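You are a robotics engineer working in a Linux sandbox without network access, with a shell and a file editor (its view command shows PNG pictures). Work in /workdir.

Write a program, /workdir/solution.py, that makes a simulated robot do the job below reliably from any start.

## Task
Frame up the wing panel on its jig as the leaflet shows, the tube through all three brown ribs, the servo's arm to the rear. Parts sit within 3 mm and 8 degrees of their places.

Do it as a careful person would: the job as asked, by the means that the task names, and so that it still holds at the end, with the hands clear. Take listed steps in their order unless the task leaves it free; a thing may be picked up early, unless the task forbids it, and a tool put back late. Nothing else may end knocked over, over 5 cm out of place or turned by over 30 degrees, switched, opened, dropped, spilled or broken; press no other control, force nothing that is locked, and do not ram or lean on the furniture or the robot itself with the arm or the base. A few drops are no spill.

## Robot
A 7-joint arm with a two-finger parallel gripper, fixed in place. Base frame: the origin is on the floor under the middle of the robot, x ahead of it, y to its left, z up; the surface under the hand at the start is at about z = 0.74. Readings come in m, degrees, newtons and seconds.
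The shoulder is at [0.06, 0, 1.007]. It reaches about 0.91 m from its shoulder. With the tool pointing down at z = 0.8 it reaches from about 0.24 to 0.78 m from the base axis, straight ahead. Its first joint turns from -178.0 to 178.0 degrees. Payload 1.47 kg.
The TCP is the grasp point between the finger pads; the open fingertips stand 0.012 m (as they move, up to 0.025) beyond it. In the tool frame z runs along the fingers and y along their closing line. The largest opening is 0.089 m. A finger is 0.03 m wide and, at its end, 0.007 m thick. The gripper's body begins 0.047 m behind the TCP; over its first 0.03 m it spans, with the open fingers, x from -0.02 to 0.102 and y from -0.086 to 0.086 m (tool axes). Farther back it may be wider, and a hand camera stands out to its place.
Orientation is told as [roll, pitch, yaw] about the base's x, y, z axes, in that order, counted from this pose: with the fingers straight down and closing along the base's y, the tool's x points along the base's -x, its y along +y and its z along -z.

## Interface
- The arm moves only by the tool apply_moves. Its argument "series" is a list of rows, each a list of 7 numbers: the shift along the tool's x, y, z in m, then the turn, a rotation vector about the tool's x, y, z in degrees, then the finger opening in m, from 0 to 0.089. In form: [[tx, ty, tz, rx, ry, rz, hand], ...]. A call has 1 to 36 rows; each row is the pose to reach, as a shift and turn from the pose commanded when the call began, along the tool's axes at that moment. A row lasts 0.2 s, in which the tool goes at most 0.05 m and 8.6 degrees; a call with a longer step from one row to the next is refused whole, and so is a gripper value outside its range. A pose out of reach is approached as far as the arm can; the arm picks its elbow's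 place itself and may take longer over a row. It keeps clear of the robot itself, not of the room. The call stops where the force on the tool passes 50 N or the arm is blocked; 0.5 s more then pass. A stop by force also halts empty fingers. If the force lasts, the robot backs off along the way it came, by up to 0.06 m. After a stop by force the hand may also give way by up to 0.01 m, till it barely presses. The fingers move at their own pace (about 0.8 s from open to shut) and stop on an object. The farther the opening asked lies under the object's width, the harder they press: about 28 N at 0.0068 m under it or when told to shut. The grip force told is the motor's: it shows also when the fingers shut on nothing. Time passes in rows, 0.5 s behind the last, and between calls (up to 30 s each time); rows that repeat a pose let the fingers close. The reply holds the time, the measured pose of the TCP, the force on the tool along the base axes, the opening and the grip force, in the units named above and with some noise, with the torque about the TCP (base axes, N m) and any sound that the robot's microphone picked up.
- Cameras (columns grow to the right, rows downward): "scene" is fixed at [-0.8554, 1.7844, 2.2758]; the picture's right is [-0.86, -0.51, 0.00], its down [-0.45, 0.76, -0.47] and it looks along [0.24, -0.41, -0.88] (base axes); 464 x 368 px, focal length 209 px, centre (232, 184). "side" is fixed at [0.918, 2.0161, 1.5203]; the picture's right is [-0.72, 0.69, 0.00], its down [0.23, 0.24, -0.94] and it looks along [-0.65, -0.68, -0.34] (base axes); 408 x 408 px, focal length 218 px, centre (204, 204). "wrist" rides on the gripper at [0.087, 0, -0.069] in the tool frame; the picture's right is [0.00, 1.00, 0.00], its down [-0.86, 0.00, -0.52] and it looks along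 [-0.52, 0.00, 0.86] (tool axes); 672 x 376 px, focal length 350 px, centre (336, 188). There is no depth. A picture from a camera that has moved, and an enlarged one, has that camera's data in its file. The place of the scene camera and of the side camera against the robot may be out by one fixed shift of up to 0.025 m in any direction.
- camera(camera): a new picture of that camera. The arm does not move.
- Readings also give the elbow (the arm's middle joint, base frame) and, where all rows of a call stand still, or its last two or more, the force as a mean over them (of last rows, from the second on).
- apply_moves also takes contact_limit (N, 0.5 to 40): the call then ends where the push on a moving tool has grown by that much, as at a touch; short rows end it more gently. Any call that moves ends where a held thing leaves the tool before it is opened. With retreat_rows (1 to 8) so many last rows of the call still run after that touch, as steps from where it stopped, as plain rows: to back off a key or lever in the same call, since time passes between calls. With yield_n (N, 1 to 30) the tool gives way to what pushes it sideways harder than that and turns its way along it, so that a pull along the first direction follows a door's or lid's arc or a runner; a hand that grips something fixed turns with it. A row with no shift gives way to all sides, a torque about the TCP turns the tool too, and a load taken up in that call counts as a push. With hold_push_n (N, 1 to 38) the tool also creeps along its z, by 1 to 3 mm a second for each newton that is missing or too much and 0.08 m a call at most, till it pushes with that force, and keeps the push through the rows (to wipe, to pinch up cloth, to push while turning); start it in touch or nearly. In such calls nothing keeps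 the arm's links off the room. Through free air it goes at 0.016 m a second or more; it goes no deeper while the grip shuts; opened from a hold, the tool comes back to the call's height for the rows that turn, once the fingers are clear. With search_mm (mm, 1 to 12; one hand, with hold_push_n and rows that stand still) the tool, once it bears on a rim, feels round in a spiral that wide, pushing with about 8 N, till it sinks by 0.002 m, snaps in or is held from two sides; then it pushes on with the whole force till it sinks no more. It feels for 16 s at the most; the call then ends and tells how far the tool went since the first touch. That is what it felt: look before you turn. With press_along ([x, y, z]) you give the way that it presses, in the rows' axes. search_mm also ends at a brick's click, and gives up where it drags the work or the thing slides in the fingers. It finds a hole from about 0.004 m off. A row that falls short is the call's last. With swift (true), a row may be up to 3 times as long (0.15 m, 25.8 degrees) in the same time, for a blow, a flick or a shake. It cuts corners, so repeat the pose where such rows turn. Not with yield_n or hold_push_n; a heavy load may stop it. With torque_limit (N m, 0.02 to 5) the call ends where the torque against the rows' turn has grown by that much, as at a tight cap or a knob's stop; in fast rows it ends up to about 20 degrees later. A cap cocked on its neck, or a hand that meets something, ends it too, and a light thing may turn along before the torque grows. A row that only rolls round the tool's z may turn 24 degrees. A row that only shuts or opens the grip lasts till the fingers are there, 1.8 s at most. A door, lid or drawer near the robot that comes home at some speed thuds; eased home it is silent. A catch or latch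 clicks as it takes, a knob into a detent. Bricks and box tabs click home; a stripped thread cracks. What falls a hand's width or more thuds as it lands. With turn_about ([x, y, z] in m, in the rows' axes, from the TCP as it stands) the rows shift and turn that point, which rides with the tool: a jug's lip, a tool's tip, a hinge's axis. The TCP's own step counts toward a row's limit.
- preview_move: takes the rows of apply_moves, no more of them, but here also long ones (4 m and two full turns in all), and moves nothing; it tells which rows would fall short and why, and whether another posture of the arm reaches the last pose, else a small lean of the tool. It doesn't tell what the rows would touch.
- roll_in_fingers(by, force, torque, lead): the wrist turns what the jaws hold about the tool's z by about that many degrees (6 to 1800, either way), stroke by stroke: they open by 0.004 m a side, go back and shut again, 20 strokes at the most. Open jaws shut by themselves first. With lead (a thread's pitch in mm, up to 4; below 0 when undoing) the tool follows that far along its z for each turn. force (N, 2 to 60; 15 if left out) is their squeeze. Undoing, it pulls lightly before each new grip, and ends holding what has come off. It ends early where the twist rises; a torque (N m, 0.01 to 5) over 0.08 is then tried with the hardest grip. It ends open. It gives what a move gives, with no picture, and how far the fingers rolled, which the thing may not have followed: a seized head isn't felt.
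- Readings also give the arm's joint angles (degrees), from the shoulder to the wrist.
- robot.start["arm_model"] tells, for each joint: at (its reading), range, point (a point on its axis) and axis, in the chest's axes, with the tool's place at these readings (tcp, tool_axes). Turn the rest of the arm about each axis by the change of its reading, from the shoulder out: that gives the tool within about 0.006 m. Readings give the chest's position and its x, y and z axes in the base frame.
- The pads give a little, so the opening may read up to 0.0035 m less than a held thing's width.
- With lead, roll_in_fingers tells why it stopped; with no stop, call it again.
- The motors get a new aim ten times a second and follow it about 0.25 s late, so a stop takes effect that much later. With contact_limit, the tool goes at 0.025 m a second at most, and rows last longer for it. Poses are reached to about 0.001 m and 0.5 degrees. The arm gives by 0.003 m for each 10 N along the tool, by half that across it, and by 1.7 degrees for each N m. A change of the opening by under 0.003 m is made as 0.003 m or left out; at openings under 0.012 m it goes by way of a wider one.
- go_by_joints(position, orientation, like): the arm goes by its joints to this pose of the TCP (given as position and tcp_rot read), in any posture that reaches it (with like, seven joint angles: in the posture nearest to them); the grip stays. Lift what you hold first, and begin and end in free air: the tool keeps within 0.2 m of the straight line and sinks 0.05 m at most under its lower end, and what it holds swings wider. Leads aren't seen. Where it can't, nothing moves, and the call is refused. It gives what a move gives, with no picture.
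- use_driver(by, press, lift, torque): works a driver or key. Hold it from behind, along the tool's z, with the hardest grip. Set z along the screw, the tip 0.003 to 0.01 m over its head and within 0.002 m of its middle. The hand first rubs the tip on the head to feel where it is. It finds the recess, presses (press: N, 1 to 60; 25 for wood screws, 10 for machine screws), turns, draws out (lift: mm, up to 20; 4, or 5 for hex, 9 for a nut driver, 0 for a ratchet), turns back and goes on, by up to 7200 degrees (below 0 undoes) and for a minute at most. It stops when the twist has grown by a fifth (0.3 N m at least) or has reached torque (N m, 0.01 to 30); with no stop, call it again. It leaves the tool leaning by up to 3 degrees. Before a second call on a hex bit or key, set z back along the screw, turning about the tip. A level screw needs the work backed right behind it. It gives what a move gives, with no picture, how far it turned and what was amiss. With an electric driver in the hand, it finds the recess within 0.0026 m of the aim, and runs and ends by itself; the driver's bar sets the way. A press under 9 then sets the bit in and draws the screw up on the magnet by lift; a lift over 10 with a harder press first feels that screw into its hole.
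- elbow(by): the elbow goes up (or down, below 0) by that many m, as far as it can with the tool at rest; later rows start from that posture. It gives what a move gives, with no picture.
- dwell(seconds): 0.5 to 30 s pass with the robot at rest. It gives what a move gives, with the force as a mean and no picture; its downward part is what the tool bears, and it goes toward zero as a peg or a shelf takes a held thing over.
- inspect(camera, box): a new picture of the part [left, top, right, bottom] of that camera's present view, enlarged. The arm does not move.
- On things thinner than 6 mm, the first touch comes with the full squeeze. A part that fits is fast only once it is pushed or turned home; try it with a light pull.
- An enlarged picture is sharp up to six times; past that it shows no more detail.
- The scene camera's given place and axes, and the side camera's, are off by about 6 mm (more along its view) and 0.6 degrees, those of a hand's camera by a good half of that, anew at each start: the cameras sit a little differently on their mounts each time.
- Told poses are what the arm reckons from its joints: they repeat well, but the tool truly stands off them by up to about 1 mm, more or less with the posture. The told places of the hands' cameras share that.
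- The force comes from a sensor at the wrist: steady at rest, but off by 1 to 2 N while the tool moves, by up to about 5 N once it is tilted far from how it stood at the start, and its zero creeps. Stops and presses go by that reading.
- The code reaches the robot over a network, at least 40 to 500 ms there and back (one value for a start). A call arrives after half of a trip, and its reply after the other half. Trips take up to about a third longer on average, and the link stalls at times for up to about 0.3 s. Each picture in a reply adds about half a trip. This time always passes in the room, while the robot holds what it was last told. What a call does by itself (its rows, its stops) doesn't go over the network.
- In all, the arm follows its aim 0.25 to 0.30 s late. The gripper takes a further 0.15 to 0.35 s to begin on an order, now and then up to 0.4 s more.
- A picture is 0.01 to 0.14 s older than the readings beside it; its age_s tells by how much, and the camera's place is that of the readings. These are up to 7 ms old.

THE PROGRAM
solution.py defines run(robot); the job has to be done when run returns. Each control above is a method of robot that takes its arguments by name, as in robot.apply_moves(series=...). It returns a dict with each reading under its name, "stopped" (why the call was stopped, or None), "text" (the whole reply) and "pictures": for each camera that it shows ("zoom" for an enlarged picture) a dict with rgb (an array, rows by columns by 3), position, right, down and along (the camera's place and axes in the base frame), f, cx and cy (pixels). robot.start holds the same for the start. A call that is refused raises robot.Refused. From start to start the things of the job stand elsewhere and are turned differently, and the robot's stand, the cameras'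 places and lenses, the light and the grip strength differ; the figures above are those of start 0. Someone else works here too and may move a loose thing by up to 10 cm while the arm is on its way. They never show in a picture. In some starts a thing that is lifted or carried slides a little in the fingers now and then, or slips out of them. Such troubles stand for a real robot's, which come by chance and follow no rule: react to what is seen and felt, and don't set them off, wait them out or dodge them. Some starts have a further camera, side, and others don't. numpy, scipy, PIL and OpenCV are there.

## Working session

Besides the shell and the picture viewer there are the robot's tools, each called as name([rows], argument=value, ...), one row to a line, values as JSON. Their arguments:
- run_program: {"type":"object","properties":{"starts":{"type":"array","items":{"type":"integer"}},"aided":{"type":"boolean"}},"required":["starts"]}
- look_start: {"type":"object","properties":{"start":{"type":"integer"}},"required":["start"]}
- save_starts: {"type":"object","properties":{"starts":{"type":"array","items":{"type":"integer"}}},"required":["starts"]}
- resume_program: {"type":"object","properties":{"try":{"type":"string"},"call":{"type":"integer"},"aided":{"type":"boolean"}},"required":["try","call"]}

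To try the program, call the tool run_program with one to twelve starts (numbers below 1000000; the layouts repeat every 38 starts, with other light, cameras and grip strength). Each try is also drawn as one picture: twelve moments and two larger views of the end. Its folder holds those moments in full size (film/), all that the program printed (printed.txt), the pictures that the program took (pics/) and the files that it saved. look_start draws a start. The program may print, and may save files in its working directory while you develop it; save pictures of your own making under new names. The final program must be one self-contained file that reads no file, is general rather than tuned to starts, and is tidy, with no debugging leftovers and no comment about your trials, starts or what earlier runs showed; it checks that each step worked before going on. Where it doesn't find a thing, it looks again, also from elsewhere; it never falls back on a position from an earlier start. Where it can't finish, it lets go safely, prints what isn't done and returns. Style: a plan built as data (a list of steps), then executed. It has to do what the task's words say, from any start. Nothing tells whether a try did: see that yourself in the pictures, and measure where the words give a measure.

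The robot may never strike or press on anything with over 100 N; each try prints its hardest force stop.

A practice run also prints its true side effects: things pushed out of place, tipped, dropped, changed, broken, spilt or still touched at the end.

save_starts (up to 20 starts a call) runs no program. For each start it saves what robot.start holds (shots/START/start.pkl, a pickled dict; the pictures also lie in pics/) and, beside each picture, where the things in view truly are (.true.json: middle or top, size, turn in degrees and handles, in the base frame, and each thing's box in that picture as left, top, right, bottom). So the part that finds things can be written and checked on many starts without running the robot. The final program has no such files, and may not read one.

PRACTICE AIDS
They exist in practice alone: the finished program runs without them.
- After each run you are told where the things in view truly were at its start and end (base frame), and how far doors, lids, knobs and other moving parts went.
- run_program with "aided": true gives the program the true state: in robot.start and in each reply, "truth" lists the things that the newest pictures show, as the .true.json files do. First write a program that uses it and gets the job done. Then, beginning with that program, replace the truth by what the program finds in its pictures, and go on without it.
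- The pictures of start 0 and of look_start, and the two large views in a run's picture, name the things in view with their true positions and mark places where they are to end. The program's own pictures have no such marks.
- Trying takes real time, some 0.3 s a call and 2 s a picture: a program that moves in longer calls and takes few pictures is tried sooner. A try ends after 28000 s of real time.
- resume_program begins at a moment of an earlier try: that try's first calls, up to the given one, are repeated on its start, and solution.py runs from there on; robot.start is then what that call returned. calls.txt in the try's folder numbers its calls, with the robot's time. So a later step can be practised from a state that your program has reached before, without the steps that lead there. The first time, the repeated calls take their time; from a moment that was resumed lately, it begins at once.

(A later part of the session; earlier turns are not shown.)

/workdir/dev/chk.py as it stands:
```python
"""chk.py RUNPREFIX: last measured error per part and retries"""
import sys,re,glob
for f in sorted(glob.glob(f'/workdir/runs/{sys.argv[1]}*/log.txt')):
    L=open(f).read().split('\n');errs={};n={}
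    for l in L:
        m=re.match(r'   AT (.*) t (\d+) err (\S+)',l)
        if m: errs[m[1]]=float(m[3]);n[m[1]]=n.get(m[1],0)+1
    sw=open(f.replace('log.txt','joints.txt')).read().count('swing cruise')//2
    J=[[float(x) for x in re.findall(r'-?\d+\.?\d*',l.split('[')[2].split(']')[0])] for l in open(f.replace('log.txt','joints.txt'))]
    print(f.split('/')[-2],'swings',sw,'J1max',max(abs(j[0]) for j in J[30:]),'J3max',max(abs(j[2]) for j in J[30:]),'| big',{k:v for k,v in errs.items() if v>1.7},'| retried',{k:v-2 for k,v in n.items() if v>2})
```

run_program(starts=[329,330,331,332,333,334,335,336,337,338,339,340])

```text
start 329: the program ran to its end; ended at 1037 s after 776 calls; force stops 0; side effects: none; picture: runs/040_start329/film.png
truly, at the start (base frame, m): tall slotted spar middle [0.55, -0.266, 0.757], turned 0.0 degrees; low slotted spar middle [0.55, -0.3, 0.755], turned 0.0 degrees; root rib middle [0.461, 0.298, 0.761], turned -90.0 degrees; root rib middle [0.626, 0.261, 0.761], turned -90.0 degrees; root rib middle [0.461, 0.187, 0.761], turned -90.0 degrees; wing rib middle [0.461, 0.335, 0.761], turned -90.0 degrees; wing rib middle [0.461, 0.261, 0.761], turned -90.0 degrees; wing rib middle [0.461, 0.224, 0.761], turned -90.0 degrees; wing rib middle [0.626, 0.335, 0.761], turned -90.0 degrees; wing rib middle [0.626, 0.298, 0.761], turned -90.0 degrees; wing rib middle [0.626, 0.224, 0.761], turned -90.0 degrees; carbon joiner tube middle [0.42, 0.07, 0.761], turned -90.0 degrees; servo mount middle [0.373, 0.094, 0.759], turned 21.0 degrees; leading edge strip middle [0.55, -0.368, 0.766], turned 0.0 degrees; trailing edge strip middle [0.55, -0.414, 0.763], turned 0.0 degrees; sunscreen middle [0.415, 0.585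, 0.781], turned -100.0 degrees
truly, at the end (base frame, m): tall slotted spar middle [0.534, -0.04, 0.769], turned -90.0 degrees; low slotted spar middle [0.604, -0.04, 0.767], turned -90.0 degrees; root rib middle [0.565, 0.12, 0.773], turned -90.0 degrees; root rib middle [0.565, 0.08, 0.773], turned -90.0 degrees; root rib middle [0.566, 0.04, 0.773], turned -90.0 degrees; wing rib middle [0.566, 0.0, 0.773], turned -90.0 degrees; wing rib middle [0.566, -0.12, 0.773], turned -90.0 degrees; wing rib middle [0.566, -0.16, 0.773], turned -90.0 degrees; wing rib middle [0.566, -0.04, 0.773], turned -90.0 degrees; wing rib middle [0.566, -0.08, 0.773], turned -90.0 degrees; wing rib middle [0.566, -0.2, 0.773], turned -90.0 degrees; carbon joiner tube middle [0.555, 0.1, 0.772], turned -89.0 degrees; servo mount middle [0.569, -0.1, 0.771], turned -90.0 degrees; wing servo middle [0.571, -0.099, 0.779], turned -90.0 degrees; carbon top spar middle [0.534, -0.04, 0.783], turned -90.0 degrees; leading edge strip middle [0.498, -0.04, 0.768], turned -90.0 degrees
The wing panel is framed up.

start 330: the program ran to its end; ended at 1194 s after 810 calls; force stops 0; side effects: none; picture: runs/040_start330/film.png
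truly, at the start (base frame, m): tall slotted spar middle [0.55, -0.266, 0.757], turned 0.0 degrees; low slotted spar middle [0.55, -0.3, 0.755], turned 0.0 degrees; root rib middle [0.626, 0.261, 0.761], turned -90.0 degrees; root rib middle [0.461, 0.187, 0.761], turned -90.0 degrees; wing rib middle [0.461, 0.335, 0.761], turned -90.0 degrees; wing rib middle [0.626, 0.335, 0.761], turned -90.0 degrees; wing rib middle [0.626, 0.298, 0.761], turned -90.0 degrees; carbon joiner tube middle [0.42, 0.07, 0.761], turned -90.0 degrees; servo mount middle [0.408, -0.214, 0.759], turned -82.0 degrees; wing servo middle [0.419, -0.061, 0.764], turned -112.0 degrees; carbon top spar middle [0.55, -0.334, 0.762], turned 0.0 degrees; leading edge strip middle [0.55, -0.368, 0.766], turned 0.0 degrees; trailing edge strip middle [0.55, -0.414, 0.763], turned 0.0 degrees; wing jig middle [0.57, -0.04, 0.759], turned -90.0 degrees; green kit board middle [0.55, -0.04, 0.751], turned -90.0 degrees
truly, at the end (base frame, m): tall slotted spar middle [0.534, -0.04, 0.769], turned -90.0 degrees; low slotted spar middle [0.604, -0.04, 0.767], turned -90.0 degrees; root rib middle [0.566, 0.12, 0.773], turned -90.0 degrees; root rib middle [0.566, 0.08, 0.773], turned -90.0 degrees; root rib middle [0.566, 0.04, 0.773], turned -90.0 degrees; wing rib middle [0.566, 0.0, 0.773], turned -90.0 degrees; wing rib middle [0.566, -0.12, 0.773], turned -90.0 degrees; wing rib middle [0.565, -0.16, 0.773], turned -90.0 degrees; wing rib middle [0.566, -0.04, 0.773], turned -90.0 degrees; wing rib middle [0.566, -0.08, 0.773], turned -90.0 degrees; wing rib middle [0.565, -0.2, 0.773], turned -90.0 degrees; carbon joiner tube middle [0.556, 0.101, 0.772], turned -90.0 degrees; servo mount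 middle [0.569, -0.099, 0.771], turned -90.0 degrees; wing servo middle [0.571, -0.099, 0.779], turned -90.0 degrees; carbon top spar middle [0.533, -0.04, 0.783], turned -90.0 degrees; leading edge strip middle [0.498, -0.04, 0.768], turned -90.0 degrees
The wing panel is framed up.

start 331: the program ran to its end; ended at 1056 s after 777 calls; force stops 0; side effects: none; picture: runs/040_start331/film.png
truly, at the start (base frame, m): tall slotted spar middle [0.55, -0.316, 0.757], turned 0.0 degrees; low slotted spar middle [0.55, -0.35, 0.755], turned 0.0 degrees; root rib middle [0.461, 0.248, 0.761], turned -90.0 degrees; root rib middle [0.626, 0.211, 0.761], turned -90.0 degrees; root rib middle [0.461, 0.137, 0.761], turned -90.0 degrees; wing rib middle [0.461, 0.285, 0.761], turned -90.0 degrees; wing rib middle [0.461, 0.211, 0.761], turned -90.0 degrees; wing rib middle [0.461, 0.174, 0.761], turned -90.0 degrees; wing rib middle [0.626, 0.285, 0.761], turned -90.0 degrees; wing rib middle [0.626, 0.248, 0.761], turned -90.0 degrees; wing rib middle [0.626, 0.174, 0.761], turned -90.0 degrees; carbon joiner tube middle [0.42, 0.02, 0.761], turned -90.0 degrees; carbon top spar middle [0.55, -0.384, 0.762], turned 0.0 degrees; leading edge strip middle [0.55, -0.418, 0.766], turned 0.0 degrees; trailing edge strip middle [0.55, -0.464, 0.763], turned 0.0 degrees; sunscreen middle [0.415, 0.535, 0.781], turned -100.0 degrees
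truly, at the end (base frame, m): tall slotted spar middle [0.534, -0.09, 0.769], turned -90.0 degrees; low slotted spar middle [0.604, -0.091, 0.767], turned -90.0 degrees; root rib middle [0.566, 0.07, 0.773], turned -90.0 degrees; root rib middle [0.566, 0.03, 0.773], turned -90.0 degrees; root rib middle [0.566, -0.01, 0.773], turned -90.0 degrees; wing rib middle [0.566, -0.05, 0.773], turned -90.0 degrees; wing rib middle [0.565, -0.171, 0.773], turned -90.0 degrees; wing rib middle [0.565, -0.21, 0.773], turned -90.0 degrees; wing rib middle [0.566, -0.09, 0.773], turned -91.0 degrees; wing rib middle [0.566, -0.13, 0.773], turned -90.0 degrees; wing rib middle [0.565, -0.251, 0.773], turned -90.0 degrees; carbon joiner tube middle [0.556, 0.05, 0.772], turned -91.0 degrees; servo mount middle [0.571, -0.151, 0.771], turned -90.0 degrees; wing servo middle [0.573, -0.151, 0.779], turned -90.0 degrees; carbon top spar middle [0.533, -0.089, 0.783], turned -90.0 degrees; leading edge strip middle [0.498, -0.09, 0.768], turned -90.0 degrees
The wing panel is framed up.

start 332: the program ran to its end; ended at 1503 s after 1001 calls; force stops 0; side effects: none; picture: runs/040_start332/film.png
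truly, at the start (base frame, m): tall slotted spar middle [0.55, -0.316, 0.757], turned 0.0 degrees; low slotted spar middle [0.55, -0.35, 0.755], turned 0.0 degrees; wing rib middle [0.626, 0.174, 0.761], turned -90.0 degrees; carbon joiner tube middle [0.42, 0.02, 0.761], turned -90.0 degrees; servo mount middle [0.398, -0.242, 0.759], turned -153.0 degrees; wing servo middle [0.343, 0.056, 0.746], turned -48.0 degrees; carbon top spar middle [0.55, -0.384, 0.762], turned 0.0 degrees; leading edge strip middle [0.55, -0.418, 0.766], turned 0.0 degrees; trailing edge strip middle [0.55, -0.464, 0.763], turned 0.0 degrees; green kit board middle [0.55, -0.09, 0.751], turned -90.0 degrees; wing jig middle [0.57, -0.09, 0.759], turned -90.0 degrees
truly, at the end (base frame, m): tall slotted spar middle [0.534, -0.09, 0.769], turned -90.0 degrees; low slotted spar middle [0.604, -0.09, 0.767], turned -90.0 degrees; root rib middle [0.565, 0.07, 0.773], turned -90.0 degrees; root rib middle [0.565, 0.03, 0.773], turned -90.0 degrees; root rib middle [0.565, -0.01, 0.773], turned -90.0 degrees; wing rib middle [0.566, -0.049, 0.773], turned -90.0 degrees; wing rib middle [0.566, -0.17, 0.773], turned -90.0 degrees; wing rib middle [0.566, -0.21, 0.773], turned -90.0 degrees; wing rib middle [0.566, -0.09, 0.773], turned -90.0 degrees; wing rib middle [0.566, -0.13, 0.773], turned -90.0 degrees; wing rib middle [0.566, -0.25, 0.773], turned -90.0 degrees; carbon joiner tube middle [0.556, 0.051, 0.772], turned -90.0 degrees; servo mount middle [0.567, -0.15, 0.771], turned -90.0 degrees; wing servo middle [0.57, -0.151, 0.779], turned -90.0 degrees; carbon top spar middle [0.533, -0.09, 0.783], turned -90.0 degrees; leading edge strip middle [0.497, -0.09, 0.768], turned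 -90.0 degrees
servo: it did not stay as it was put down
servo: it did not stay as it was put down
The wing panel is framed up.

start 333: the program ran to its end; ended at 1057 s after 758 calls; force stops 0; side effects: none; picture: runs/040_start333/film.png
truly, at the start (base frame, m): tall slotted spar middle [0.65, -0.366, 0.757], turned 0.0 degrees; low slotted spar middle [0.65, -0.4, 0.755], turned 0.0 degrees; root rib middle [0.726, 0.161, 0.761], turned -90.0 degrees; root rib middle [0.561, 0.087, 0.761], turned -90.0 degrees; wing rib middle [0.561, 0.235, 0.761], turned -90.0 degrees; wing rib middle [0.726, 0.235, 0.761], turned -90.0 degrees; wing rib middle [0.726, 0.198, 0.761], turned -90.0 degrees; wing rib middle [0.726, 0.124, 0.761], turned -90.0 degrees; carbon joiner tube middle [0.52, -0.03, 0.761], turned -90.0 degrees; servo mount middle [0.515, -0.179, 0.759], turned 0.0 degrees; wing servo middle [0.482, -0.333, 0.764], turned 130.0 degrees; carbon top spar middle [0.65, -0.434, 0.762], turned 0.0 degrees; leading edge strip middle [0.65, -0.468, 0.766], turned 0.0 degrees; trailing edge strip middle [0.65, -0.514, 0.763], turned 0.0 degrees
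truly, at the end (base frame, m): tall slotted spar middle [0.634, -0.141, 0.769], turned -90.0 degrees; low slotted spar middle [0.704, -0.141, 0.767], turned -90.0 degrees; root rib middle [0.666, 0.019, 0.773], turned -90.0 degrees; root rib middle [0.666, -0.021, 0.773], turned -90.0 degrees; root rib middle [0.666, -0.061, 0.773], turned -90.0 degrees; wing rib middle [0.666, -0.101, 0.773], turned -90.0 degrees; wing rib middle [0.666, -0.221, 0.773], turned -90.0 degrees; wing rib middle [0.666, -0.261, 0.773], turned -90.0 degrees; wing rib middle [0.666, -0.141, 0.773], turned -90.0 degrees; wing rib middle [0.666, -0.181, 0.773], turned -90.0 degrees; wing rib middle [0.666, -0.301, 0.773], turned -90.0 degrees; carbon joiner tube middle [0.656, -0.002, 0.772], turned -90.0 degrees; servo mount middle [0.67, -0.201, 0.771], turned -90.0 degrees; wing servo middle [0.672, -0.2, 0.779], turned -89.0 degrees; carbon top spar middle [0.634, -0.139, 0.783], turned -90.0 degrees; leading edge strip middle [0.598, -0.141, 0.768], turned -90.0 degrees
The wing panel is framed up.

start 334: the program ran to its end; ended at 1152 s after 862 calls; force stops 0; side effects: none; picture: runs/040_start334/film.png
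truly, at the start (base frame, m): tall slotted spar middle [0.5, -0.266, 0.757], turned 0.0 degrees; root rib middle [0.411, 0.298, 0.761], turned -90.0 degrees; root rib middle [0.576, 0.261, 0.761], turned -90.0 degrees; root rib middle [0.411, 0.187, 0.761], turned -90.0 degrees; wing rib middle [0.411, 0.335, 0.761], turned -90.0 degrees; wing rib middle [0.411, 0.261, 0.761], turned -90.0 degrees; wing rib middle [0.411, 0.224, 0.761], turned -90.0 degrees; wing rib middle [0.576, 0.335, 0.761], turned -90.0 degrees; wing rib middle [0.576, 0.298, 0.761], turned -90.0 degrees; wing rib middle [0.576, 0.224, 0.761], turned -90.0 degrees; carbon joiner tube middle [0.37, 0.07, 0.761], turned -90.0 degrees; servo mount middle [0.362, -0.053, 0.759], turned -147.0 degrees; leading edge strip middle [0.5, -0.368, 0.766], turned 0.0 degrees; trailing edge strip middle [0.5, -0.414, 0.763], turned 0.0 degrees; sunscreen middle [0.365, 0.585, 0.781], turned -100.0 degrees
truly, at the end (base frame, m): tall slotted spar middle [0.484, -0.04, 0.769], turned -90.0 degrees; low slotted spar middle [0.554, -0.04, 0.767], turned -90.0 degrees; root rib middle [0.516, 0.12, 0.773], turned -90.0 degrees; root rib middle [0.516, 0.08, 0.773], turned -90.0 degrees; root rib middle [0.516, 0.04, 0.773], turned -90.0 degrees; wing rib middle [0.516, 0.0, 0.773], turned -90.0 degrees; wing rib middle [0.517, -0.12, 0.773], turned -90.0 degrees; wing rib middle [0.517, -0.16, 0.773], turned -90.0 degrees; wing rib middle [0.516, -0.04, 0.773], turned -90.0 degrees; wing rib middle [0.516, -0.079, 0.773], turned -90.0 degrees; wing rib middle [0.517, -0.2, 0.773], turned -90.0 degrees; carbon joiner tube middle [0.507, 0.1, 0.772], turned -90.0 degrees; servo mount middle [0.52, -0.099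, 0.771], turned -90.0 degrees; wing servo middle [0.523, -0.098, 0.779], turned -89.0 degrees; carbon top spar middle [0.484, -0.038, 0.783], turned -90.0 degrees; leading edge strip middle [0.448, -0.04, 0.768], turned -90.0 degrees
tube: it does not go through the ribs
The wing panel is framed up.

start 335: the program ran to its end; ended at 976 s after 726 calls; force stops 0; side effects: none; picture: runs/040_start335/film.png
truly, at the start (base frame, m): tall slotted spar middle [0.6, -0.316, 0.757], turned 0.0 degrees; low slotted spar middle [0.6, -0.35, 0.755], turned 0.0 degrees; root rib middle [0.511, 0.248, 0.761], turned -90.0 degrees; root rib middle [0.676, 0.211, 0.761], turned -90.0 degrees; root rib middle [0.511, 0.137, 0.761], turned -90.0 degrees; wing rib middle [0.511, 0.285, 0.761], turned -90.0 degrees; wing rib middle [0.511, 0.211, 0.761], turned -90.0 degrees; wing rib middle [0.511, 0.174, 0.761], turned -90.0 degrees; wing rib middle [0.676, 0.285, 0.761], turned -90.0 degrees; wing rib middle [0.676, 0.248, 0.761], turned -90.0 degrees; wing rib middle [0.676, 0.174, 0.761], turned -90.0 degrees; carbon joiner tube middle [0.47, 0.02, 0.761], turned -90.0 degrees; servo mount middle [0.42, -0.018, 0.759], turned -157.0 degrees; wing servo middle [0.455, -0.191, 0.764], turned -135.0 degrees; carbon top spar middle [0.6, -0.384, 0.762], turned 0.0 degrees; leading edge strip middle [0.6, -0.418, 0.766], turned 0.0 degrees
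truly, at the end (base frame, m): tall slotted spar middle [0.585, -0.09, 0.769], turned -90.0 degrees; low slotted spar middle [0.655, -0.09, 0.767], turned -90.0 degrees; root rib middle [0.617, 0.07, 0.773], turned -90.0 degrees; root rib middle [0.617, 0.029, 0.773], turned -90.0 degrees; root rib middle [0.617, -0.01, 0.773], turned -90.0 degrees; wing rib middle [0.617, -0.05, 0.773], turned -90.0 degrees; wing rib middle [0.617, -0.17, 0.773], turned -90.0 degrees; wing rib middle [0.616, -0.21, 0.773], turned -90.0 degrees; wing rib middle [0.617, -0.09, 0.773], turned -90.0 degrees; wing rib middle [0.617, -0.13, 0.773], turned -90.0 degrees; wing rib middle [0.616, -0.25, 0.773], turned -90.0 degrees; carbon joiner tube middle [0.607, 0.049, 0.772], turned -90.0 degrees; servo mount middle [0.621, -0.149, 0.771], turned -90.0 degrees; wing servo middle [0.623, -0.149, 0.779], turned -90.0 degrees; carbon top spar middle [0.585, -0.09, 0.783], turned -90.0 degrees; leading edge strip middle [0.549, -0.09, 0.768], turned -90.0 degrees
The wing panel is framed up.

start 336: the program ran to its end; ended at 1229 s after 847 calls; force stops 0; side effects: none; picture: runs/040_start336/film.png
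truly, at the start (base frame, m): tall slotted spar middle [0.65, -0.366, 0.757], turned 0.0 degrees; low slotted spar middle [0.65, -0.4, 0.755], turned 0.0 degrees; root rib middle [0.561, 0.198, 0.761], turned -90.0 degrees; root rib middle [0.726, 0.161, 0.761], turned -90.0 degrees; root rib middle [0.561, 0.087, 0.761], turned -90.0 degrees; wing rib middle [0.561, 0.235, 0.761], turned -90.0 degrees; wing rib middle [0.561, 0.161, 0.761], turned -90.0 degrees; wing rib middle [0.561, 0.124, 0.761], turned -90.0 degrees; wing rib middle [0.726, 0.235, 0.761], turned -90.0 degrees; wing rib middle [0.726, 0.198, 0.761], turned -90.0 degrees; wing rib middle [0.726, 0.124, 0.761], turned -90.0 degrees; carbon joiner tube middle [0.52, -0.03, 0.761], turned -90.0 degrees; servo mount middle [0.513, -0.143, 0.759], turned 91.0 degrees; wing servo middle [0.484, -0.331, 0.764], turned -147.0 degrees; carbon top spar middle [0.65, -0.434, 0.762], turned 0.0 degrees; leading edge strip middle [0.65, -0.468, 0.766], turned 0.0 degrees
truly, at the end (base frame, m): tall slotted spar middle [0.635, -0.141, 0.769], turned -90.0 degrees; low slotted spar middle [0.705, -0.141, 0.767], turned -90.0 degrees; root rib middle [0.667, 0.019, 0.773], turned -90.0 degrees; root rib middle [0.667, -0.021, 0.773], turned -90.0 degrees; root rib middle [0.667, -0.061, 0.773], turned -90.0 degrees; wing rib middle [0.667, -0.101, 0.773], turned -90.0 degrees; wing rib middle [0.667, -0.221, 0.773], turned -90.0 degrees; wing rib middle [0.667, -0.261, 0.773], turned -90.0 degrees; wing rib middle [0.667, -0.141, 0.773], turned -90.0 degrees; wing rib middle [0.667, -0.181, 0.773], turned -90.0 degrees; wing rib middle [0.666, -0.301, 0.773], turned -90.0 degrees; carbon joiner tube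 middle [0.658, -0.001, 0.772], turned -90.0 degrees; servo mount middle [0.669, -0.201, 0.771], turned -90.0 degrees; wing servo middle [0.671, -0.201, 0.779], turned -90.0 degrees; carbon top spar middle [0.635, -0.141, 0.783], turned -90.0 degrees; leading edge strip middle [0.599, -0.14, 0.768], turned -90.0 degrees
tube: it does not go through the ribs
The wing panel is framed up.

start 337: the program ran to its end; ended at 1032 s after 768 calls; force stops 0; side effects: none; picture: runs/040_start337/film.png
truly, at the start (base frame, m): tall slotted spar middle [0.55, -0.266, 0.757], turned 0.0 degrees; low slotted spar middle [0.55, -0.3, 0.755], turned 0.0 degrees; root rib middle [0.461, 0.298, 0.761], turned -90.0 degrees; root rib middle [0.626, 0.261, 0.761], turned -90.0 degrees; root rib middle [0.461, 0.187, 0.761], turned -90.0 degrees; wing rib middle [0.461, 0.335, 0.761], turned -90.0 degrees; wing rib middle [0.461, 0.261, 0.761], turned -90.0 degrees; wing rib middle [0.461, 0.224, 0.761], turned -90.0 degrees; wing rib middle [0.626, 0.335, 0.761], turned -90.0 degrees; wing rib middle [0.626, 0.298, 0.761], turned -90.0 degrees; wing rib middle [0.626, 0.224, 0.761], turned -90.0 degrees; carbon joiner tube middle [0.42, 0.07, 0.761], turned -90.0 degrees; servo mount middle [0.38, -0.127, 0.759], turned 127.0 degrees; carbon top spar middle [0.55, -0.334, 0.762], turned 0.0 degrees; leading edge strip middle [0.55, -0.368, 0.766], turned 0.0 degrees; trailing edge strip middle [0.55, -0.414, 0.763], turned 0.0 degrees
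truly, at the end (base frame, m): tall slotted spar middle [0.535, -0.04, 0.769], turned -90.0 degrees; low slotted spar middle [0.605, -0.04, 0.767], turned -90.0 degrees; root rib middle [0.567, 0.12, 0.773], turned -90.0 degrees; root rib middle [0.567, 0.08, 0.773], turned -90.0 degrees; root rib middle [0.567, 0.04, 0.773], turned -90.0 degrees; wing rib middle [0.567, 0.0, 0.773], turned -90.0 degrees; wing rib middle [0.567, -0.12, 0.773], turned -90.0 degrees; wing rib middle [0.567, -0.16, 0.773], turned -90.0 degrees; wing rib middle [0.567, -0.04, 0.773], turned -90.0 degrees; wing rib middle [0.567, -0.08, 0.773], turned -90.0 degrees; wing rib middle [0.567, -0.2, 0.773], turned -90.0 degrees; carbon joiner tube middle [0.557, 0.1, 0.772], turned -90.0 degrees; servo mount middle [0.571, -0.1, 0.771], turned -91.0 degrees; wing servo middle [0.574, -0.1, 0.779], turned -91.0 degrees; carbon top spar middle [0.534, -0.039, 0.783], turned -90.0 degrees; leading edge strip middle [0.499, -0.04, 0.768], turned -90.0 degrees
The wing panel is framed up.

start 338: the program ran to its end; ended at 980 s after 756 calls; force stops 0; side effects: none; picture: runs/040_start338/film.png
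truly, at the start (base frame, m): tall slotted spar middle [0.6, -0.316, 0.757], turned 0.0 degrees; low slotted spar middle [0.6, -0.35, 0.755], turned 0.0 degrees; root rib middle [0.511, 0.248, 0.761], turned -90.0 degrees; root rib middle [0.676, 0.211, 0.761], turned -90.0 degrees; root rib middle [0.511, 0.137, 0.761], turned -90.0 degrees; wing rib middle [0.511, 0.285, 0.761], turned -90.0 degrees; wing rib middle [0.511, 0.211, 0.761], turned -90.0 degrees; wing rib middle [0.511, 0.174, 0.761], turned -90.0 degrees; wing rib middle [0.676, 0.285, 0.761], turned -90.0 degrees; wing rib middle [0.676, 0.248, 0.761], turned -90.0 degrees; wing rib middle [0.676, 0.174, 0.761], turned -90.0 degrees; carbon joiner tube middle [0.47, 0.02, 0.761], turned -90.0 degrees; servo mount middle [0.448, -0.178, 0.759], turned 2.0 degrees; wing servo middle [0.47, -0.263, 0.764], turned -176.0 degrees; carbon top spar middle [0.6, -0.384, 0.762], turned 0.0 degrees; leading edge strip middle [0.6, -0.418, 0.766], turned 0.0 degrees
truly, at the end (base frame, m): tall slotted spar middle [0.583, -0.091, 0.769], turned -90.0 degrees; low slotted spar middle [0.653, -0.091, 0.767], turned -90.0 degrees; root rib middle [0.615, 0.069, 0.773], turned -90.0 degrees; root rib middle [0.615, 0.029, 0.773], turned -90.0 degrees; root rib middle [0.615, -0.01, 0.773], turned -90.0 degrees; wing rib middle [0.615, -0.05, 0.773], turned -90.0 degrees; wing rib middle [0.615, -0.17, 0.773], turned -90.0 degrees; wing rib middle [0.615, -0.21, 0.773], turned -90.0 degrees; wing rib middle [0.615, -0.09, 0.773], turned -90.0 degrees; wing rib middle [0.615, -0.13, 0.773], turned -90.0 degrees; wing rib middle [0.615, -0.251, 0.773], turned -90.0 degrees; carbon joiner tube middle [0.605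, 0.051, 0.772], turned -90.0 degrees; servo mount middle [0.617, -0.15, 0.771], turned -90.0 degrees; wing servo middle [0.619, -0.15, 0.779], turned -90.0 degrees; carbon top spar middle [0.583, -0.09, 0.783], turned -90.0 degrees; leading edge strip middle [0.548, -0.09, 0.768], turned -90.0 degrees
servo mount: it is not where it was
The wing panel is framed up.

start 339: the program ran to its end; ended at 1250 s after 753 calls; force stops 0; side effects: none; picture: runs/040_start339/film.png
truly, at the start (base frame, m): tall slotted spar middle [0.6, -0.216, 0.757], turned 0.0 degrees; low slotted spar middle [0.6, -0.25, 0.755], turned 0.0 degrees; root rib middle [0.511, 0.348, 0.761], turned -90.0 degrees; root rib middle [0.676, 0.311, 0.761], turned -90.0 degrees; root rib middle [0.511, 0.237, 0.761], turned -90.0 degrees; wing rib middle [0.511, 0.385, 0.761], turned -90.0 degrees; wing rib middle [0.511, 0.311, 0.761], turned -90.0 degrees; wing rib middle [0.511, 0.274, 0.761], turned -90.0 degrees; wing rib middle [0.676, 0.274, 0.761], turned -90.0 degrees; carbon joiner tube middle [0.47, 0.12, 0.761], turned -90.0 degrees; servo mount middle [0.413, 0.013, 0.757], turned -158.0 degrees; wing servo middle [0.425, 0.096, 0.764], turned -20.0 degrees; carbon top spar middle [0.6, -0.284, 0.762], turned 0.0 degrees; leading edge strip middle [0.6, -0.318, 0.766], turned 0.0 degrees; trailing edge strip middle [0.6, -0.364, 0.763], turned 0.0 degrees; green kit board middle [0.6, 0.01, 0.751], turned -90.0 degrees
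truly, at the end (base frame, m): tall slotted spar middle [0.583, 0.011, 0.769], turned -90.0 degrees; low slotted spar middle [0.653, 0.011, 0.767], turned -90.0 degrees; root rib middle [0.615, 0.171, 0.773], turned -90.0 degrees; root rib middle [0.615, 0.131, 0.773], turned -90.0 degrees; root rib middle [0.615, 0.091, 0.773], turned -90.0 degrees; wing rib middle [0.615, 0.051, 0.773], turned -90.0 degrees; wing rib middle [0.615, -0.069, 0.773], turned -90.0 degrees; wing rib middle [0.615, -0.109, 0.773], turned -90.0 degrees; wing rib middle [0.615, 0.011, 0.773], turned -90.0 degrees; wing rib middle [0.615, -0.03, 0.773], turned -90.0 degrees; wing rib middle [0.615, -0.149, 0.773], turned -90.0 degrees; carbon joiner tube middle [0.604, 0.151, 0.772], turned -90.0 degrees; servo mount middle [0.618, -0.049, 0.771], turned -90.0 degrees; wing servo middle [0.62, -0.049, 0.779], turned -90.0 degrees; carbon top spar middle [0.582, 0.01, 0.783], turned -90.0 degrees; leading edge strip middle [0.547, 0.011, 0.768], turned -90.0 degrees
The wing panel is framed up.

start 340: the program ran to its end; ended at 1059 s after 813 calls; force stops 0; side effects: none; picture: runs/040_start340/film.png
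truly, at the start (base frame, m): tall slotted spar middle [0.6, -0.216, 0.757], turned 0.0 degrees; low slotted spar middle [0.6, -0.25, 0.755], turned 0.0 degrees; root rib middle [0.511, 0.348, 0.761], turned -90.0 degrees; root rib middle [0.676, 0.311, 0.761], turned -90.0 degrees; root rib middle [0.511, 0.237, 0.761], turned -90.0 degrees; wing rib middle [0.511, 0.385, 0.761], turned -90.0 degrees; wing rib middle [0.511, 0.311, 0.761], turned -90.0 degrees; wing rib middle [0.511, 0.274, 0.761], turned -90.0 degrees; wing rib middle [0.676, 0.385, 0.761], turned -90.0 degrees; wing rib middle [0.676, 0.348, 0.761], turned -90.0 degrees; wing rib middle [0.676, 0.274, 0.761], turned -90.0 degrees; carbon joiner tube middle [0.47, 0.12, 0.761], turned -90.0 degrees; servo mount middle [0.422, -0.007, 0.759], turned 27.0 degrees; wing servo middle [0.473, -0.144, 0.764], turned 29.0 degrees; carbon top spar middle [0.6, -0.284, 0.762], turned 0.0 degrees; leading edge strip middle [0.6, -0.318, 0.766], turned 0.0 degrees
truly, at the end (base frame, m): tall slotted spar middle [0.584, 0.01, 0.769], turned -90.0 degrees; low slotted spar middle [0.654, 0.01, 0.767], turned -90.0 degrees; root rib middle [0.616, 0.17, 0.773], turned -90.0 degrees; root rib middle [0.616, 0.13, 0.773], turned -90.0 degrees; root rib middle [0.616, 0.09, 0.773], turned -90.0 degrees; wing rib middle [0.616, 0.05, 0.773], turned -90.0 degrees; wing rib middle [0.615, -0.07, 0.773], turned -90.0 degrees; wing rib middle [0.615, -0.11, 0.773], turned -90.0 degrees; wing rib middle [0.615, 0.01, 0.773], turned -90.0 degrees; wing rib middle [0.615, -0.03, 0.773], turned -90.0 degrees; wing rib middle [0.615, -0.15, 0.773], turned -90.0 degrees; carbon joiner tube middle [0.606, 0.149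, 0.772], turned -90.0 degrees; servo mount middle [0.617, -0.051, 0.771], turned -90.0 degrees; wing servo middle [0.62, -0.051, 0.779], turned -90.0 degrees; carbon top spar middle [0.583, 0.009, 0.783], turned -90.0 degrees; leading edge strip middle [0.548, 0.01, 0.768], turned -90.0 degrees
The wing panel is framed up.
```

```bash
cd /workdir/dev; python3 chk.py 040
```

```text
040_start329 swings 1 J1max 58.0 J3max 48.0 | big {} | retried {'top spar': 1}
040_start330 swings 2 J1max 55.0 J3max 59.0 | big {} | retried {'servo': 1, 'top spar': 1}
040_start331 swings 1 J1max 65.0 J3max 29.0 | big {} | retried {}
040_start332 swings 2 J1max 100.0 J3max 122.0 | big {'tube': 1.8} | retried {'servo': 8}
040_start333 swings 0 J1max 49.0 J3max 48.0 | big {} | retried {}
040_start334 swings 2 J1max 56.0 J3max 51.0 | big {'tube': 2.1, 'servo': 2.0} | retried {'tube': 1}
040_start335 swings 1 J1max 73.0 J3max 51.0 | big {'tube': 1.8} | retried {}
040_start336 swings 1 J1max 51.0 J3max 54.0 | big {} | retried {'tube': 1}
040_start337 swings 2 J1max 54.0 J3max 58.0 | big {'tube': 1.8} | retried {}
040_start338 swings 1 J1max 86.0 J3max 53.0 | big {'servo': 1.9} | retried {'servo mount': 1}
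040_start339 swings 1 J1max 69.0 J3max 56.0 | big {'servo mount': 2.2} | retried {'servo': 1}
040_start340 swings 4 J1max 71.0 J3max 76.0 | big {} | retried {'servo': 1}
```

```bash
cd /workdir/dev; cat build.sh; wc -l src/*.py; awk 'length>120' src/*.py; ls /workdir/runs | tail -15
```

```text
#!/bin/bash
# build.sh [tail]
cd /workdir/dev; cat src/*.py > main.py
if [ -n "$1" ]; then cat main.py "$@" > ../solution.py; else cp main.py ../solution.py; fi
python3 -m py_compile ../solution.py && echo built
   72 src/10_geom.py
  214 src/20_shapes.py
  303 src/30_vision.py
  148 src/40_arm.py
  618 src/50_job.py
 1355 total
037_start324
038_start324
039_start318
040_start329
040_start330
040_start331
040_start332
040_start333
040_start334
040_start335
040_start336
040_start337
040_start338
040_start339
040_start340
```

```bash
cd /workdir/dev; cat src/10_geom.py src/20_shapes.py
```

```text
"""Frames up the wing panel on its jig.

Lengths are in mm, angles in degrees, poses are 4 x 4 matrices. The jig's frame has its origin
in the middle of the jig's top, x towards the trailing edge, y towards the root and z up.
"""
from collections import Counter
from contextlib import suppress
from dataclasses import dataclass, replace
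from itertools import product

import cv2
import numpy as np
from numpy.linalg import inv, norm
from scipy.spatial import ConvexHull
from scipy.spatial.transform import Rotation


class Trouble(Exception):
    """Something did not work out."""


# ---------------------------------------------------------------- poses

def frame(axes, origin):
    pose = np.eye(4)
    pose[:3, :3], pose[:3, 3] = axes, origin
    return pose


def at(x=0.0, y=0.0, z=0.0, yaw=0.0, pitch=0.0, roll=0.0):
    return frame(Rotation.from_euler("xyz", [roll, pitch, yaw], degrees=True).as_matrix(), [x, y, z])


def twist(step):
    """The pose of a shift and a rotation vector."""
    return frame(Rotation.from_rotvec(step[3:6], degrees=True).as_matrix(), step[:3])


def gap(a, b):
    """The shift and rotation vector that lead from pose a to pose b, in a's axes."""
    step = inv(a) @ b
    return np.r_[step[:3, 3], Rotation.from_matrix(step[:3, :3]).as_rotvec(degrees=True)]


def apply(pose, points):
    return np.asarray(points, float) @ pose[:3, :3].T + pose[:3, 3]


def unit(vectors):
    return vectors / np.maximum(norm(vectors, axis=-1, keepdims=True), 1e-9)


def heading(pose):
    return np.degrees(np.arctan2(pose[1, 0], pose[0, 0]))


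def roll_of(pose):
    return np.degrees(np.arctan2(pose[2, 1], pose[2, 2]))


def unrolled(pose, about=(0, 0, 0)):
    """This pose, turned round its x axis through a point of its own till its y axis is level."""
    return pose @ at(*about, roll=-roll_of(pose)) @ inv(at(*about))


def wrap(angle):
    return (angle + 180) % 360 - 180


DOWN = at(roll=180)  # the fingers point down, the camera is on the +x side


# ---------------------------------------------------------------- shapes

def box(xs, ys, zs):
    return np.array([(x, y, z) for x in xs for y in ys for z in zs], float)


def plate(outline, half=1.5):
    """An x-z outline, thickened along y."""
    return np.array([(x, y, z) for x, z in outline for y in (-half, half)], float)


def bar(section, half=172):
    """A y-z section, drawn out along x."""
    return np.array([(x, y, z) for y, z in section for x in (-half, half)], float)


def circle(a, b, radius, corners=24):
    turns = np.linspace(0, 2 * np.pi, corners, endpoint=False)
    return np.c_[a + radius * np.cos(turns), b + radius * np.sin(turns)]


def post(outline, low, high):
    """An x-y outline, drawn out along z."""
    return np.array([(x, y, z) for x, y in outline for z in (low, high)], float)


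def dots(a, b, step):
    """Points spread along the segment from a to b, and its direction at each."""
    a, b = np.asarray(a, float), np.asarray(b, float)
    length = norm(b - a)
    count = max(int(length / step), 3 if length > 2.5 else 1)
    return a + np.outer((np.arange(count) + 0.5) / count, b - a), np.tile(unit(b - a), (count, 1))


class Solid:
    """A union of convex pieces that rays can be cast against."""

    def __init__(self, paint, pieces):
        faces = [np.unique(ConvexHull(piece).equations.round(5), axis=0) for piece in pieces]
        most = max(map(len, faces))
        self.faces = np.array([np.resize(planes, (most, 4)) for planes in faces])
        self.paint, self.pieces, self.hull = paint, pieces, self

    def hit(self, eye, points, swell=0.0):
        """Where the ray from eye through each point first enters: 1 at the point, inf for a miss."""
        slope = self.faces[..., :3] @ (points - eye).T
        height = (self.faces[..., :3] @ eye + self.faces[..., 3] - swell)[..., None]
        crossing = -height / np.where(abs(slope) < 1e-9, 1e-9, slope)
        enter = np.where(slope <= -1e-9, crossing, 0).max(1)
        leave = np.where(slope > -1e-9, crossing, np.inf).min(1)
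        return np.where(enter < leave, enter, np.inf).min(0)

    def contains(self, points):
        return (self.faces[..., :3] @ points.T + self.faces[..., 3:] < 0).all(1).any(0)


class Shape(Solid):
    """A part's solid with points along its edges, and trims in other paints. Its origin is under its middle."""

    def __init__(self, paint, pieces, trims=()):
        super().__init__(paint, pieces)
        self.coats, self.corners = [self, *trims], np.vstack(pieces)
        self.hull, self.size = Solid(paint, [self.corners]), np.ptp(self.corners, axis=0)
        self.middle = self.corners.min(0) + self.size / 2
        rows = []
        for piece in pieces:
            hull = ConvexHull(piece)
            for i, neighbours in enumerate(hull.neighbors):
                for k, j in enumerate(neighbours):
                    one, two = hull.equations[i, :3], hull.equations[j, :3]
                    if i < j and one @ two < 0.9999:
                        points, along = dots(*piece[np.delete(hull.simplices[i], k)], 2.5)
                        rows.append(np.c_[points, along, np.tile(np.r_[one, two], (len(points), 1))])
        self.edges = np.vstack(rows).reshape(-1, 4, 3)

    def turned(self, **angles):
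        """The pose in which it is turned about its middle."""
        return at(*self.middle, **angles) @ at(*-self.middle)

    def skin(self, count, dice):
        """Random points on the hull, with their normals."""
        hull = ConvexHull(self.corners)
        triangles = self.corners[hull.simplices]
        areas = norm(np.cross(triangles[:, 1] - triangles[:, 0], triangles[:, 2] - triangles[:, 0]), axis=1)
        picks = np.searchsorted(np.cumsum(areas) / areas.sum(), (np.arange(count) + 0.5) / count)
        return np.einsum("nk,nki->ni", dice.dirichlet((1, 1, 1), count), triangles[picks]), hull.equations[picks, :3]

    def outline(self, eye):
        """Points of the silhouette seen from eye, with their edge's and their outward direction."""
        points, along, one, two = self.edges.transpose(1, 0, 2)
        sight = eye - points
        rim = (one * sight).sum(1) * (two * sight).sum(1) < 0
        points, along, normal = points[rim], along[rim], (one + two)[rim]
        out = unit(np.cross(along, sight[rim]))
        out *= np.sign((out * normal).sum(1))[:, None]
        free = np.isinf(self.hit(eye, points + 0.15 * out)) & np.isinf(self.hit(eye, points + 0.8 * out))
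        return points[free], along[free], out[free]

    def creases(self, eye):
        """Points of the sharp edges between two faces that are both seen from eye."""
        points, along, one, two = self.edges.transpose(1, 0, 2)
        sight = unit(eye - points)
        sharp = (np.minimum((one * sight).sum(1), (two * sight).sum(1)) > 0.15) & ((one * two).sum(1) < 0.5)
        for face, other in ((one, two), (two, one)):
            sharp[sharp] = self.hit(eye, (points + 0.1 * face - 0.5 * other)[sharp]) > 1
        return points[sharp], along[sharp], (one - two)[sharp]


def rib_shape():
    return Shape("wood", [plate(outline) for outline in (
        [(-62, 0), (-62, 14), (-54, 20), (-44, 23.5), (-37, 24.4), (-36.2, 23.4), (-36.2, 0)],
        [(-36.2, 0), (-36.2, 19), (-33.75, 19), (-33.75, 0)],
        [(-33.75, 8.2), (-33.75, 19), (-30.25, 19), (-30.25, 8.2)],
        [(-30.25, 0), (-30.25, 19), (-27.8, 19), (-27.8, 0)],
        [(-27.8, 0), (-27.8, 24), (-27, 25), (-16, 24.8), (4, 22.5), (24, 19), (36.25, 15.7), (36.25, 0)],
        [(36.25, 6.2), (36.25, 15.7), (39.75, 14.8), (39.75, 6.2)],
        [(39.75, 0), (39.75, 14.8), (62, 9), (62, 0)])])


def spar_shape(height):
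    """A comb: a rail with teeth between the slots for the ribs."""
    stops = np.r_[-173.75, STATIONS, 173.75]
    teeth = [(a + 1.75, b - 1.75) for a, b in zip(stops, stops[1:])]
    return Shape("wood", [box((-172, 172), (-1.5, 1.5), (0, height / 2))] + [
        plate([(a, height / 2), (a, height - 1), (a + (a > -172), height),
               (b - (b < 172), height), (b, height - 1), (b, height / 2)]) for a, b in teeth])


STATIONS = np.arange(160, -161, -40)  # the ribs' places along the span, from the root on
BAY = (-1, -60, 0)                    # the middle of the yellow patch
MAT, TABLE_TOP = -12, -21             # the heights of the mat that the kit stands on, and of the table

RIB, TALL_SPAR, LOW_SPAR = rib_shape(), spar_shape(16), spar_shape(12)
TOP_SPAR = Shape("black", [box((-172, 172), (-4, 4), (0, 6))])
LEADING_EDGE = Shape("wood", [bar([(5.5, 0), (5.5, 14), (0, 12.2), (-4, 8.6), (-5.5, 5), (-5.3, 1.5), (-4, 0)])])
TRAILING_EDGE = Shape("wood", [bar([(-13, 0), (-13, 9), (13, 2.5), (13, 0)])])
TUBE = Shape("black", [bar(circle(0, 4, 4), 75)])
BARS = TOP_SPAR, LEADING_EDGE, TRAILING_EDGE, TUBE  # their outlines do not tell their roll
PLATES = RIB, TALL_SPAR, LOW_SPAR                   # they stand on an edge, and can fall flat
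MOUNT = Shape("yellow", [box((-31.3, 31.3), (-17.5, 17.5), (0, 3)), box((21.6, 27.2), (-5.8, 5.8), (3, 20))]
              + [box((-17.2, 16.2), (6.6 * side, 10.5 * side), (3, 12)) for side in (-1, 1)]
              + [box(xs, (-6.6, 6.6), (3, 12)) for xs in ((-17.2, -12.7), (11.7, 16.2))])
SERVO = Shape("black", [box((-11.4, 11.4), (-5.8, 5.8), (0, 23.5)), box((-15.9, 15.9), (-5.7, 5.7), (10.5, 12)),
                        post(circle(6, 0, 5.3, 12), 23.5, 27.7)],
              [Shape("white", [post([(x, y * side) for x, y in ((2.2, 1.7), (3.7, 3), (21, 2.1), (22.2, 1))
                                     for side in (-1, 1)], 28.1, 30)]),
               *[Shape("orange", [box((-9.1, 9.1), (5.9 * side, 6.1 * side), (12.3, 20.7))]) for side in (-1, 1)]])


def jig_lines():
    """The thin white lines of the plan on the jig."""
    lines = [((x, -170), (x, 170)) for x in (-76.9, 83.9)]
    lines += [((x, y - 35), (x, y - 5)) for x in (-66.15, -37.9, -34.2, 32.05, 36.05, 58.05) for y in STATIONS[:-1]]
    lines += [((a, y + side), (b, y + side)) for y in STATIONS[3:] for side in (-1.87, 1.87)
              for a, b in ((-63, -41), (-31, 29), (39, 55))]
    lines += [((a, y), (b, y)) for y in (-171.7, 172) for a, b in ((-75, -68), (60, 82))]
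    return [np.vstack(rows) for rows in zip(*[dots((*a, 0), (*b, 0), 4) for a, b in lines])]


def jig_borders():
    """The borders of the jig's blue: points, their directions, and the way out of the blue."""
    borders = [((-88, 190), (100, 190)), ((100, 190), (100, -190)), ((100, -190), (-100, -190)),
               ((-100, -190), (-100, 118)), ((-90, 122), (-90, 188)),
               ((-31, -76.2), (29.4, -76.2)), ((29.4, -76.2), (29.4, -43.8)),
               ((29.4, -43.8), (-31, -43.8)), ((-31, -43.8), (-31, -76.2))]
    borders += [((-60 * side - 4, y + 2.2 * side), (60 * side - 4, y + 2.2 * side))[::-1]
                for y in STATIONS[:3] for side in (-1, 1)]
    points, along = [np.vstack(rows) for rows in zip(*[dots((*a, 0), (*b, 0), 4) for a, b in borders])]
    return points, along, np.cross([0, 0, 1], along)


def blocks(spots, length, width, zs):
    return [box((x - length / 2, x + length / 2), (y - width / 2, y + width / 2), zs) for x, y in spots]


def rack_blocks(racks, xs):
    """The pairs of blocks between which a rib or spar stands in each of these racks."""
    return blocks([(x + along, y + side) for x, y in racks for along in xs for side in (-4.5, 4.5)], 11, 5, (MAT, -2))


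RIB_RACKS = [(-109, 227), (56, 264), (-109, 264), (56, 301), (-109, 301), (56, 338), (-109, 338), (56, 375),
             (-109, 375)]
SPAR_RACKS = [(-20, -226), (-20, -260)]
JIG_LINES, JIG_BORDERS = jig_lines(), jig_borders()
JIG_FITTINGS = Solid("wood", [
    *blocks(product((-36, 34), (-171.5, 171.5)), 18, 15, (0, 10)),
    *blocks([*product((-80.5, 87.5), (-145, -60, 60, 145)), *product((-71.5, 67.5), (-175.5, 175.5))], 6, 6, (0, 9))])
PATCH = Solid("yellow", blocks([BAY[:2]], 60.5, 32.5, (-0.1, 0)))
FIXTURES = [  # all that the kit has besides its parts, in the jig's frame
    JIG_FITTINGS,
    PATCH,
    Solid("blue", blocks([(0, 0)], 200, 380, (MAT, 0))),
    Solid("green", blocks([(-22, 0)], 356, 800, (TABLE_TOP, MAT))),
    Solid("wood", [*PATCH.pieces, *blocks([(-95, 155)], 10, 70, (-0.1, 0)),
                   *blocks(product([-4], STATIONS[:3]), 124, 4.4, (-0.1, 0))]),
    Solid("wood", [*rack_blocks(RIB_RACKS, (-49, 21)), *rack_blocks(SPAR_RACKS, (-100, 100)),
                   *blocks(product((-129, 88), [-336]), 8, 112, (MAT, -2)),
                   *blocks(product((-157.5, -142.5), (70, 150)), 7, 8, (MAT, 2)),
                   *blocks(product((-105.5, 105.5), (-155, 155)), 10, 30, (MAT, -2)),
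                   *blocks(product([-14], (-195.5, 195.5)), 30, 10, (MAT, -2))])]


def finger_length(opening):
    """How far the fingertips stand beyond the TCP."""
    return np.interp(opening, (0, 12, 26, 40, 60, 89), (23.7, 24.65, 24.8, 23.7, 20.65, 11.8))


def fingers(opening):
    """What the fingers hide, in the tool's frame."""
    tip, inner = finger_length(opening), opening / 2
    return Solid(None, [box(xs, (side * inner, side * (inner + thick)), (-60, tip - back)) for side in (-1, 1)
                        for xs, thick, back in (((-15, 15), 7.5, 0), ((-15, 15), 15, 12), ((-20, 20), 45, 26))])
```

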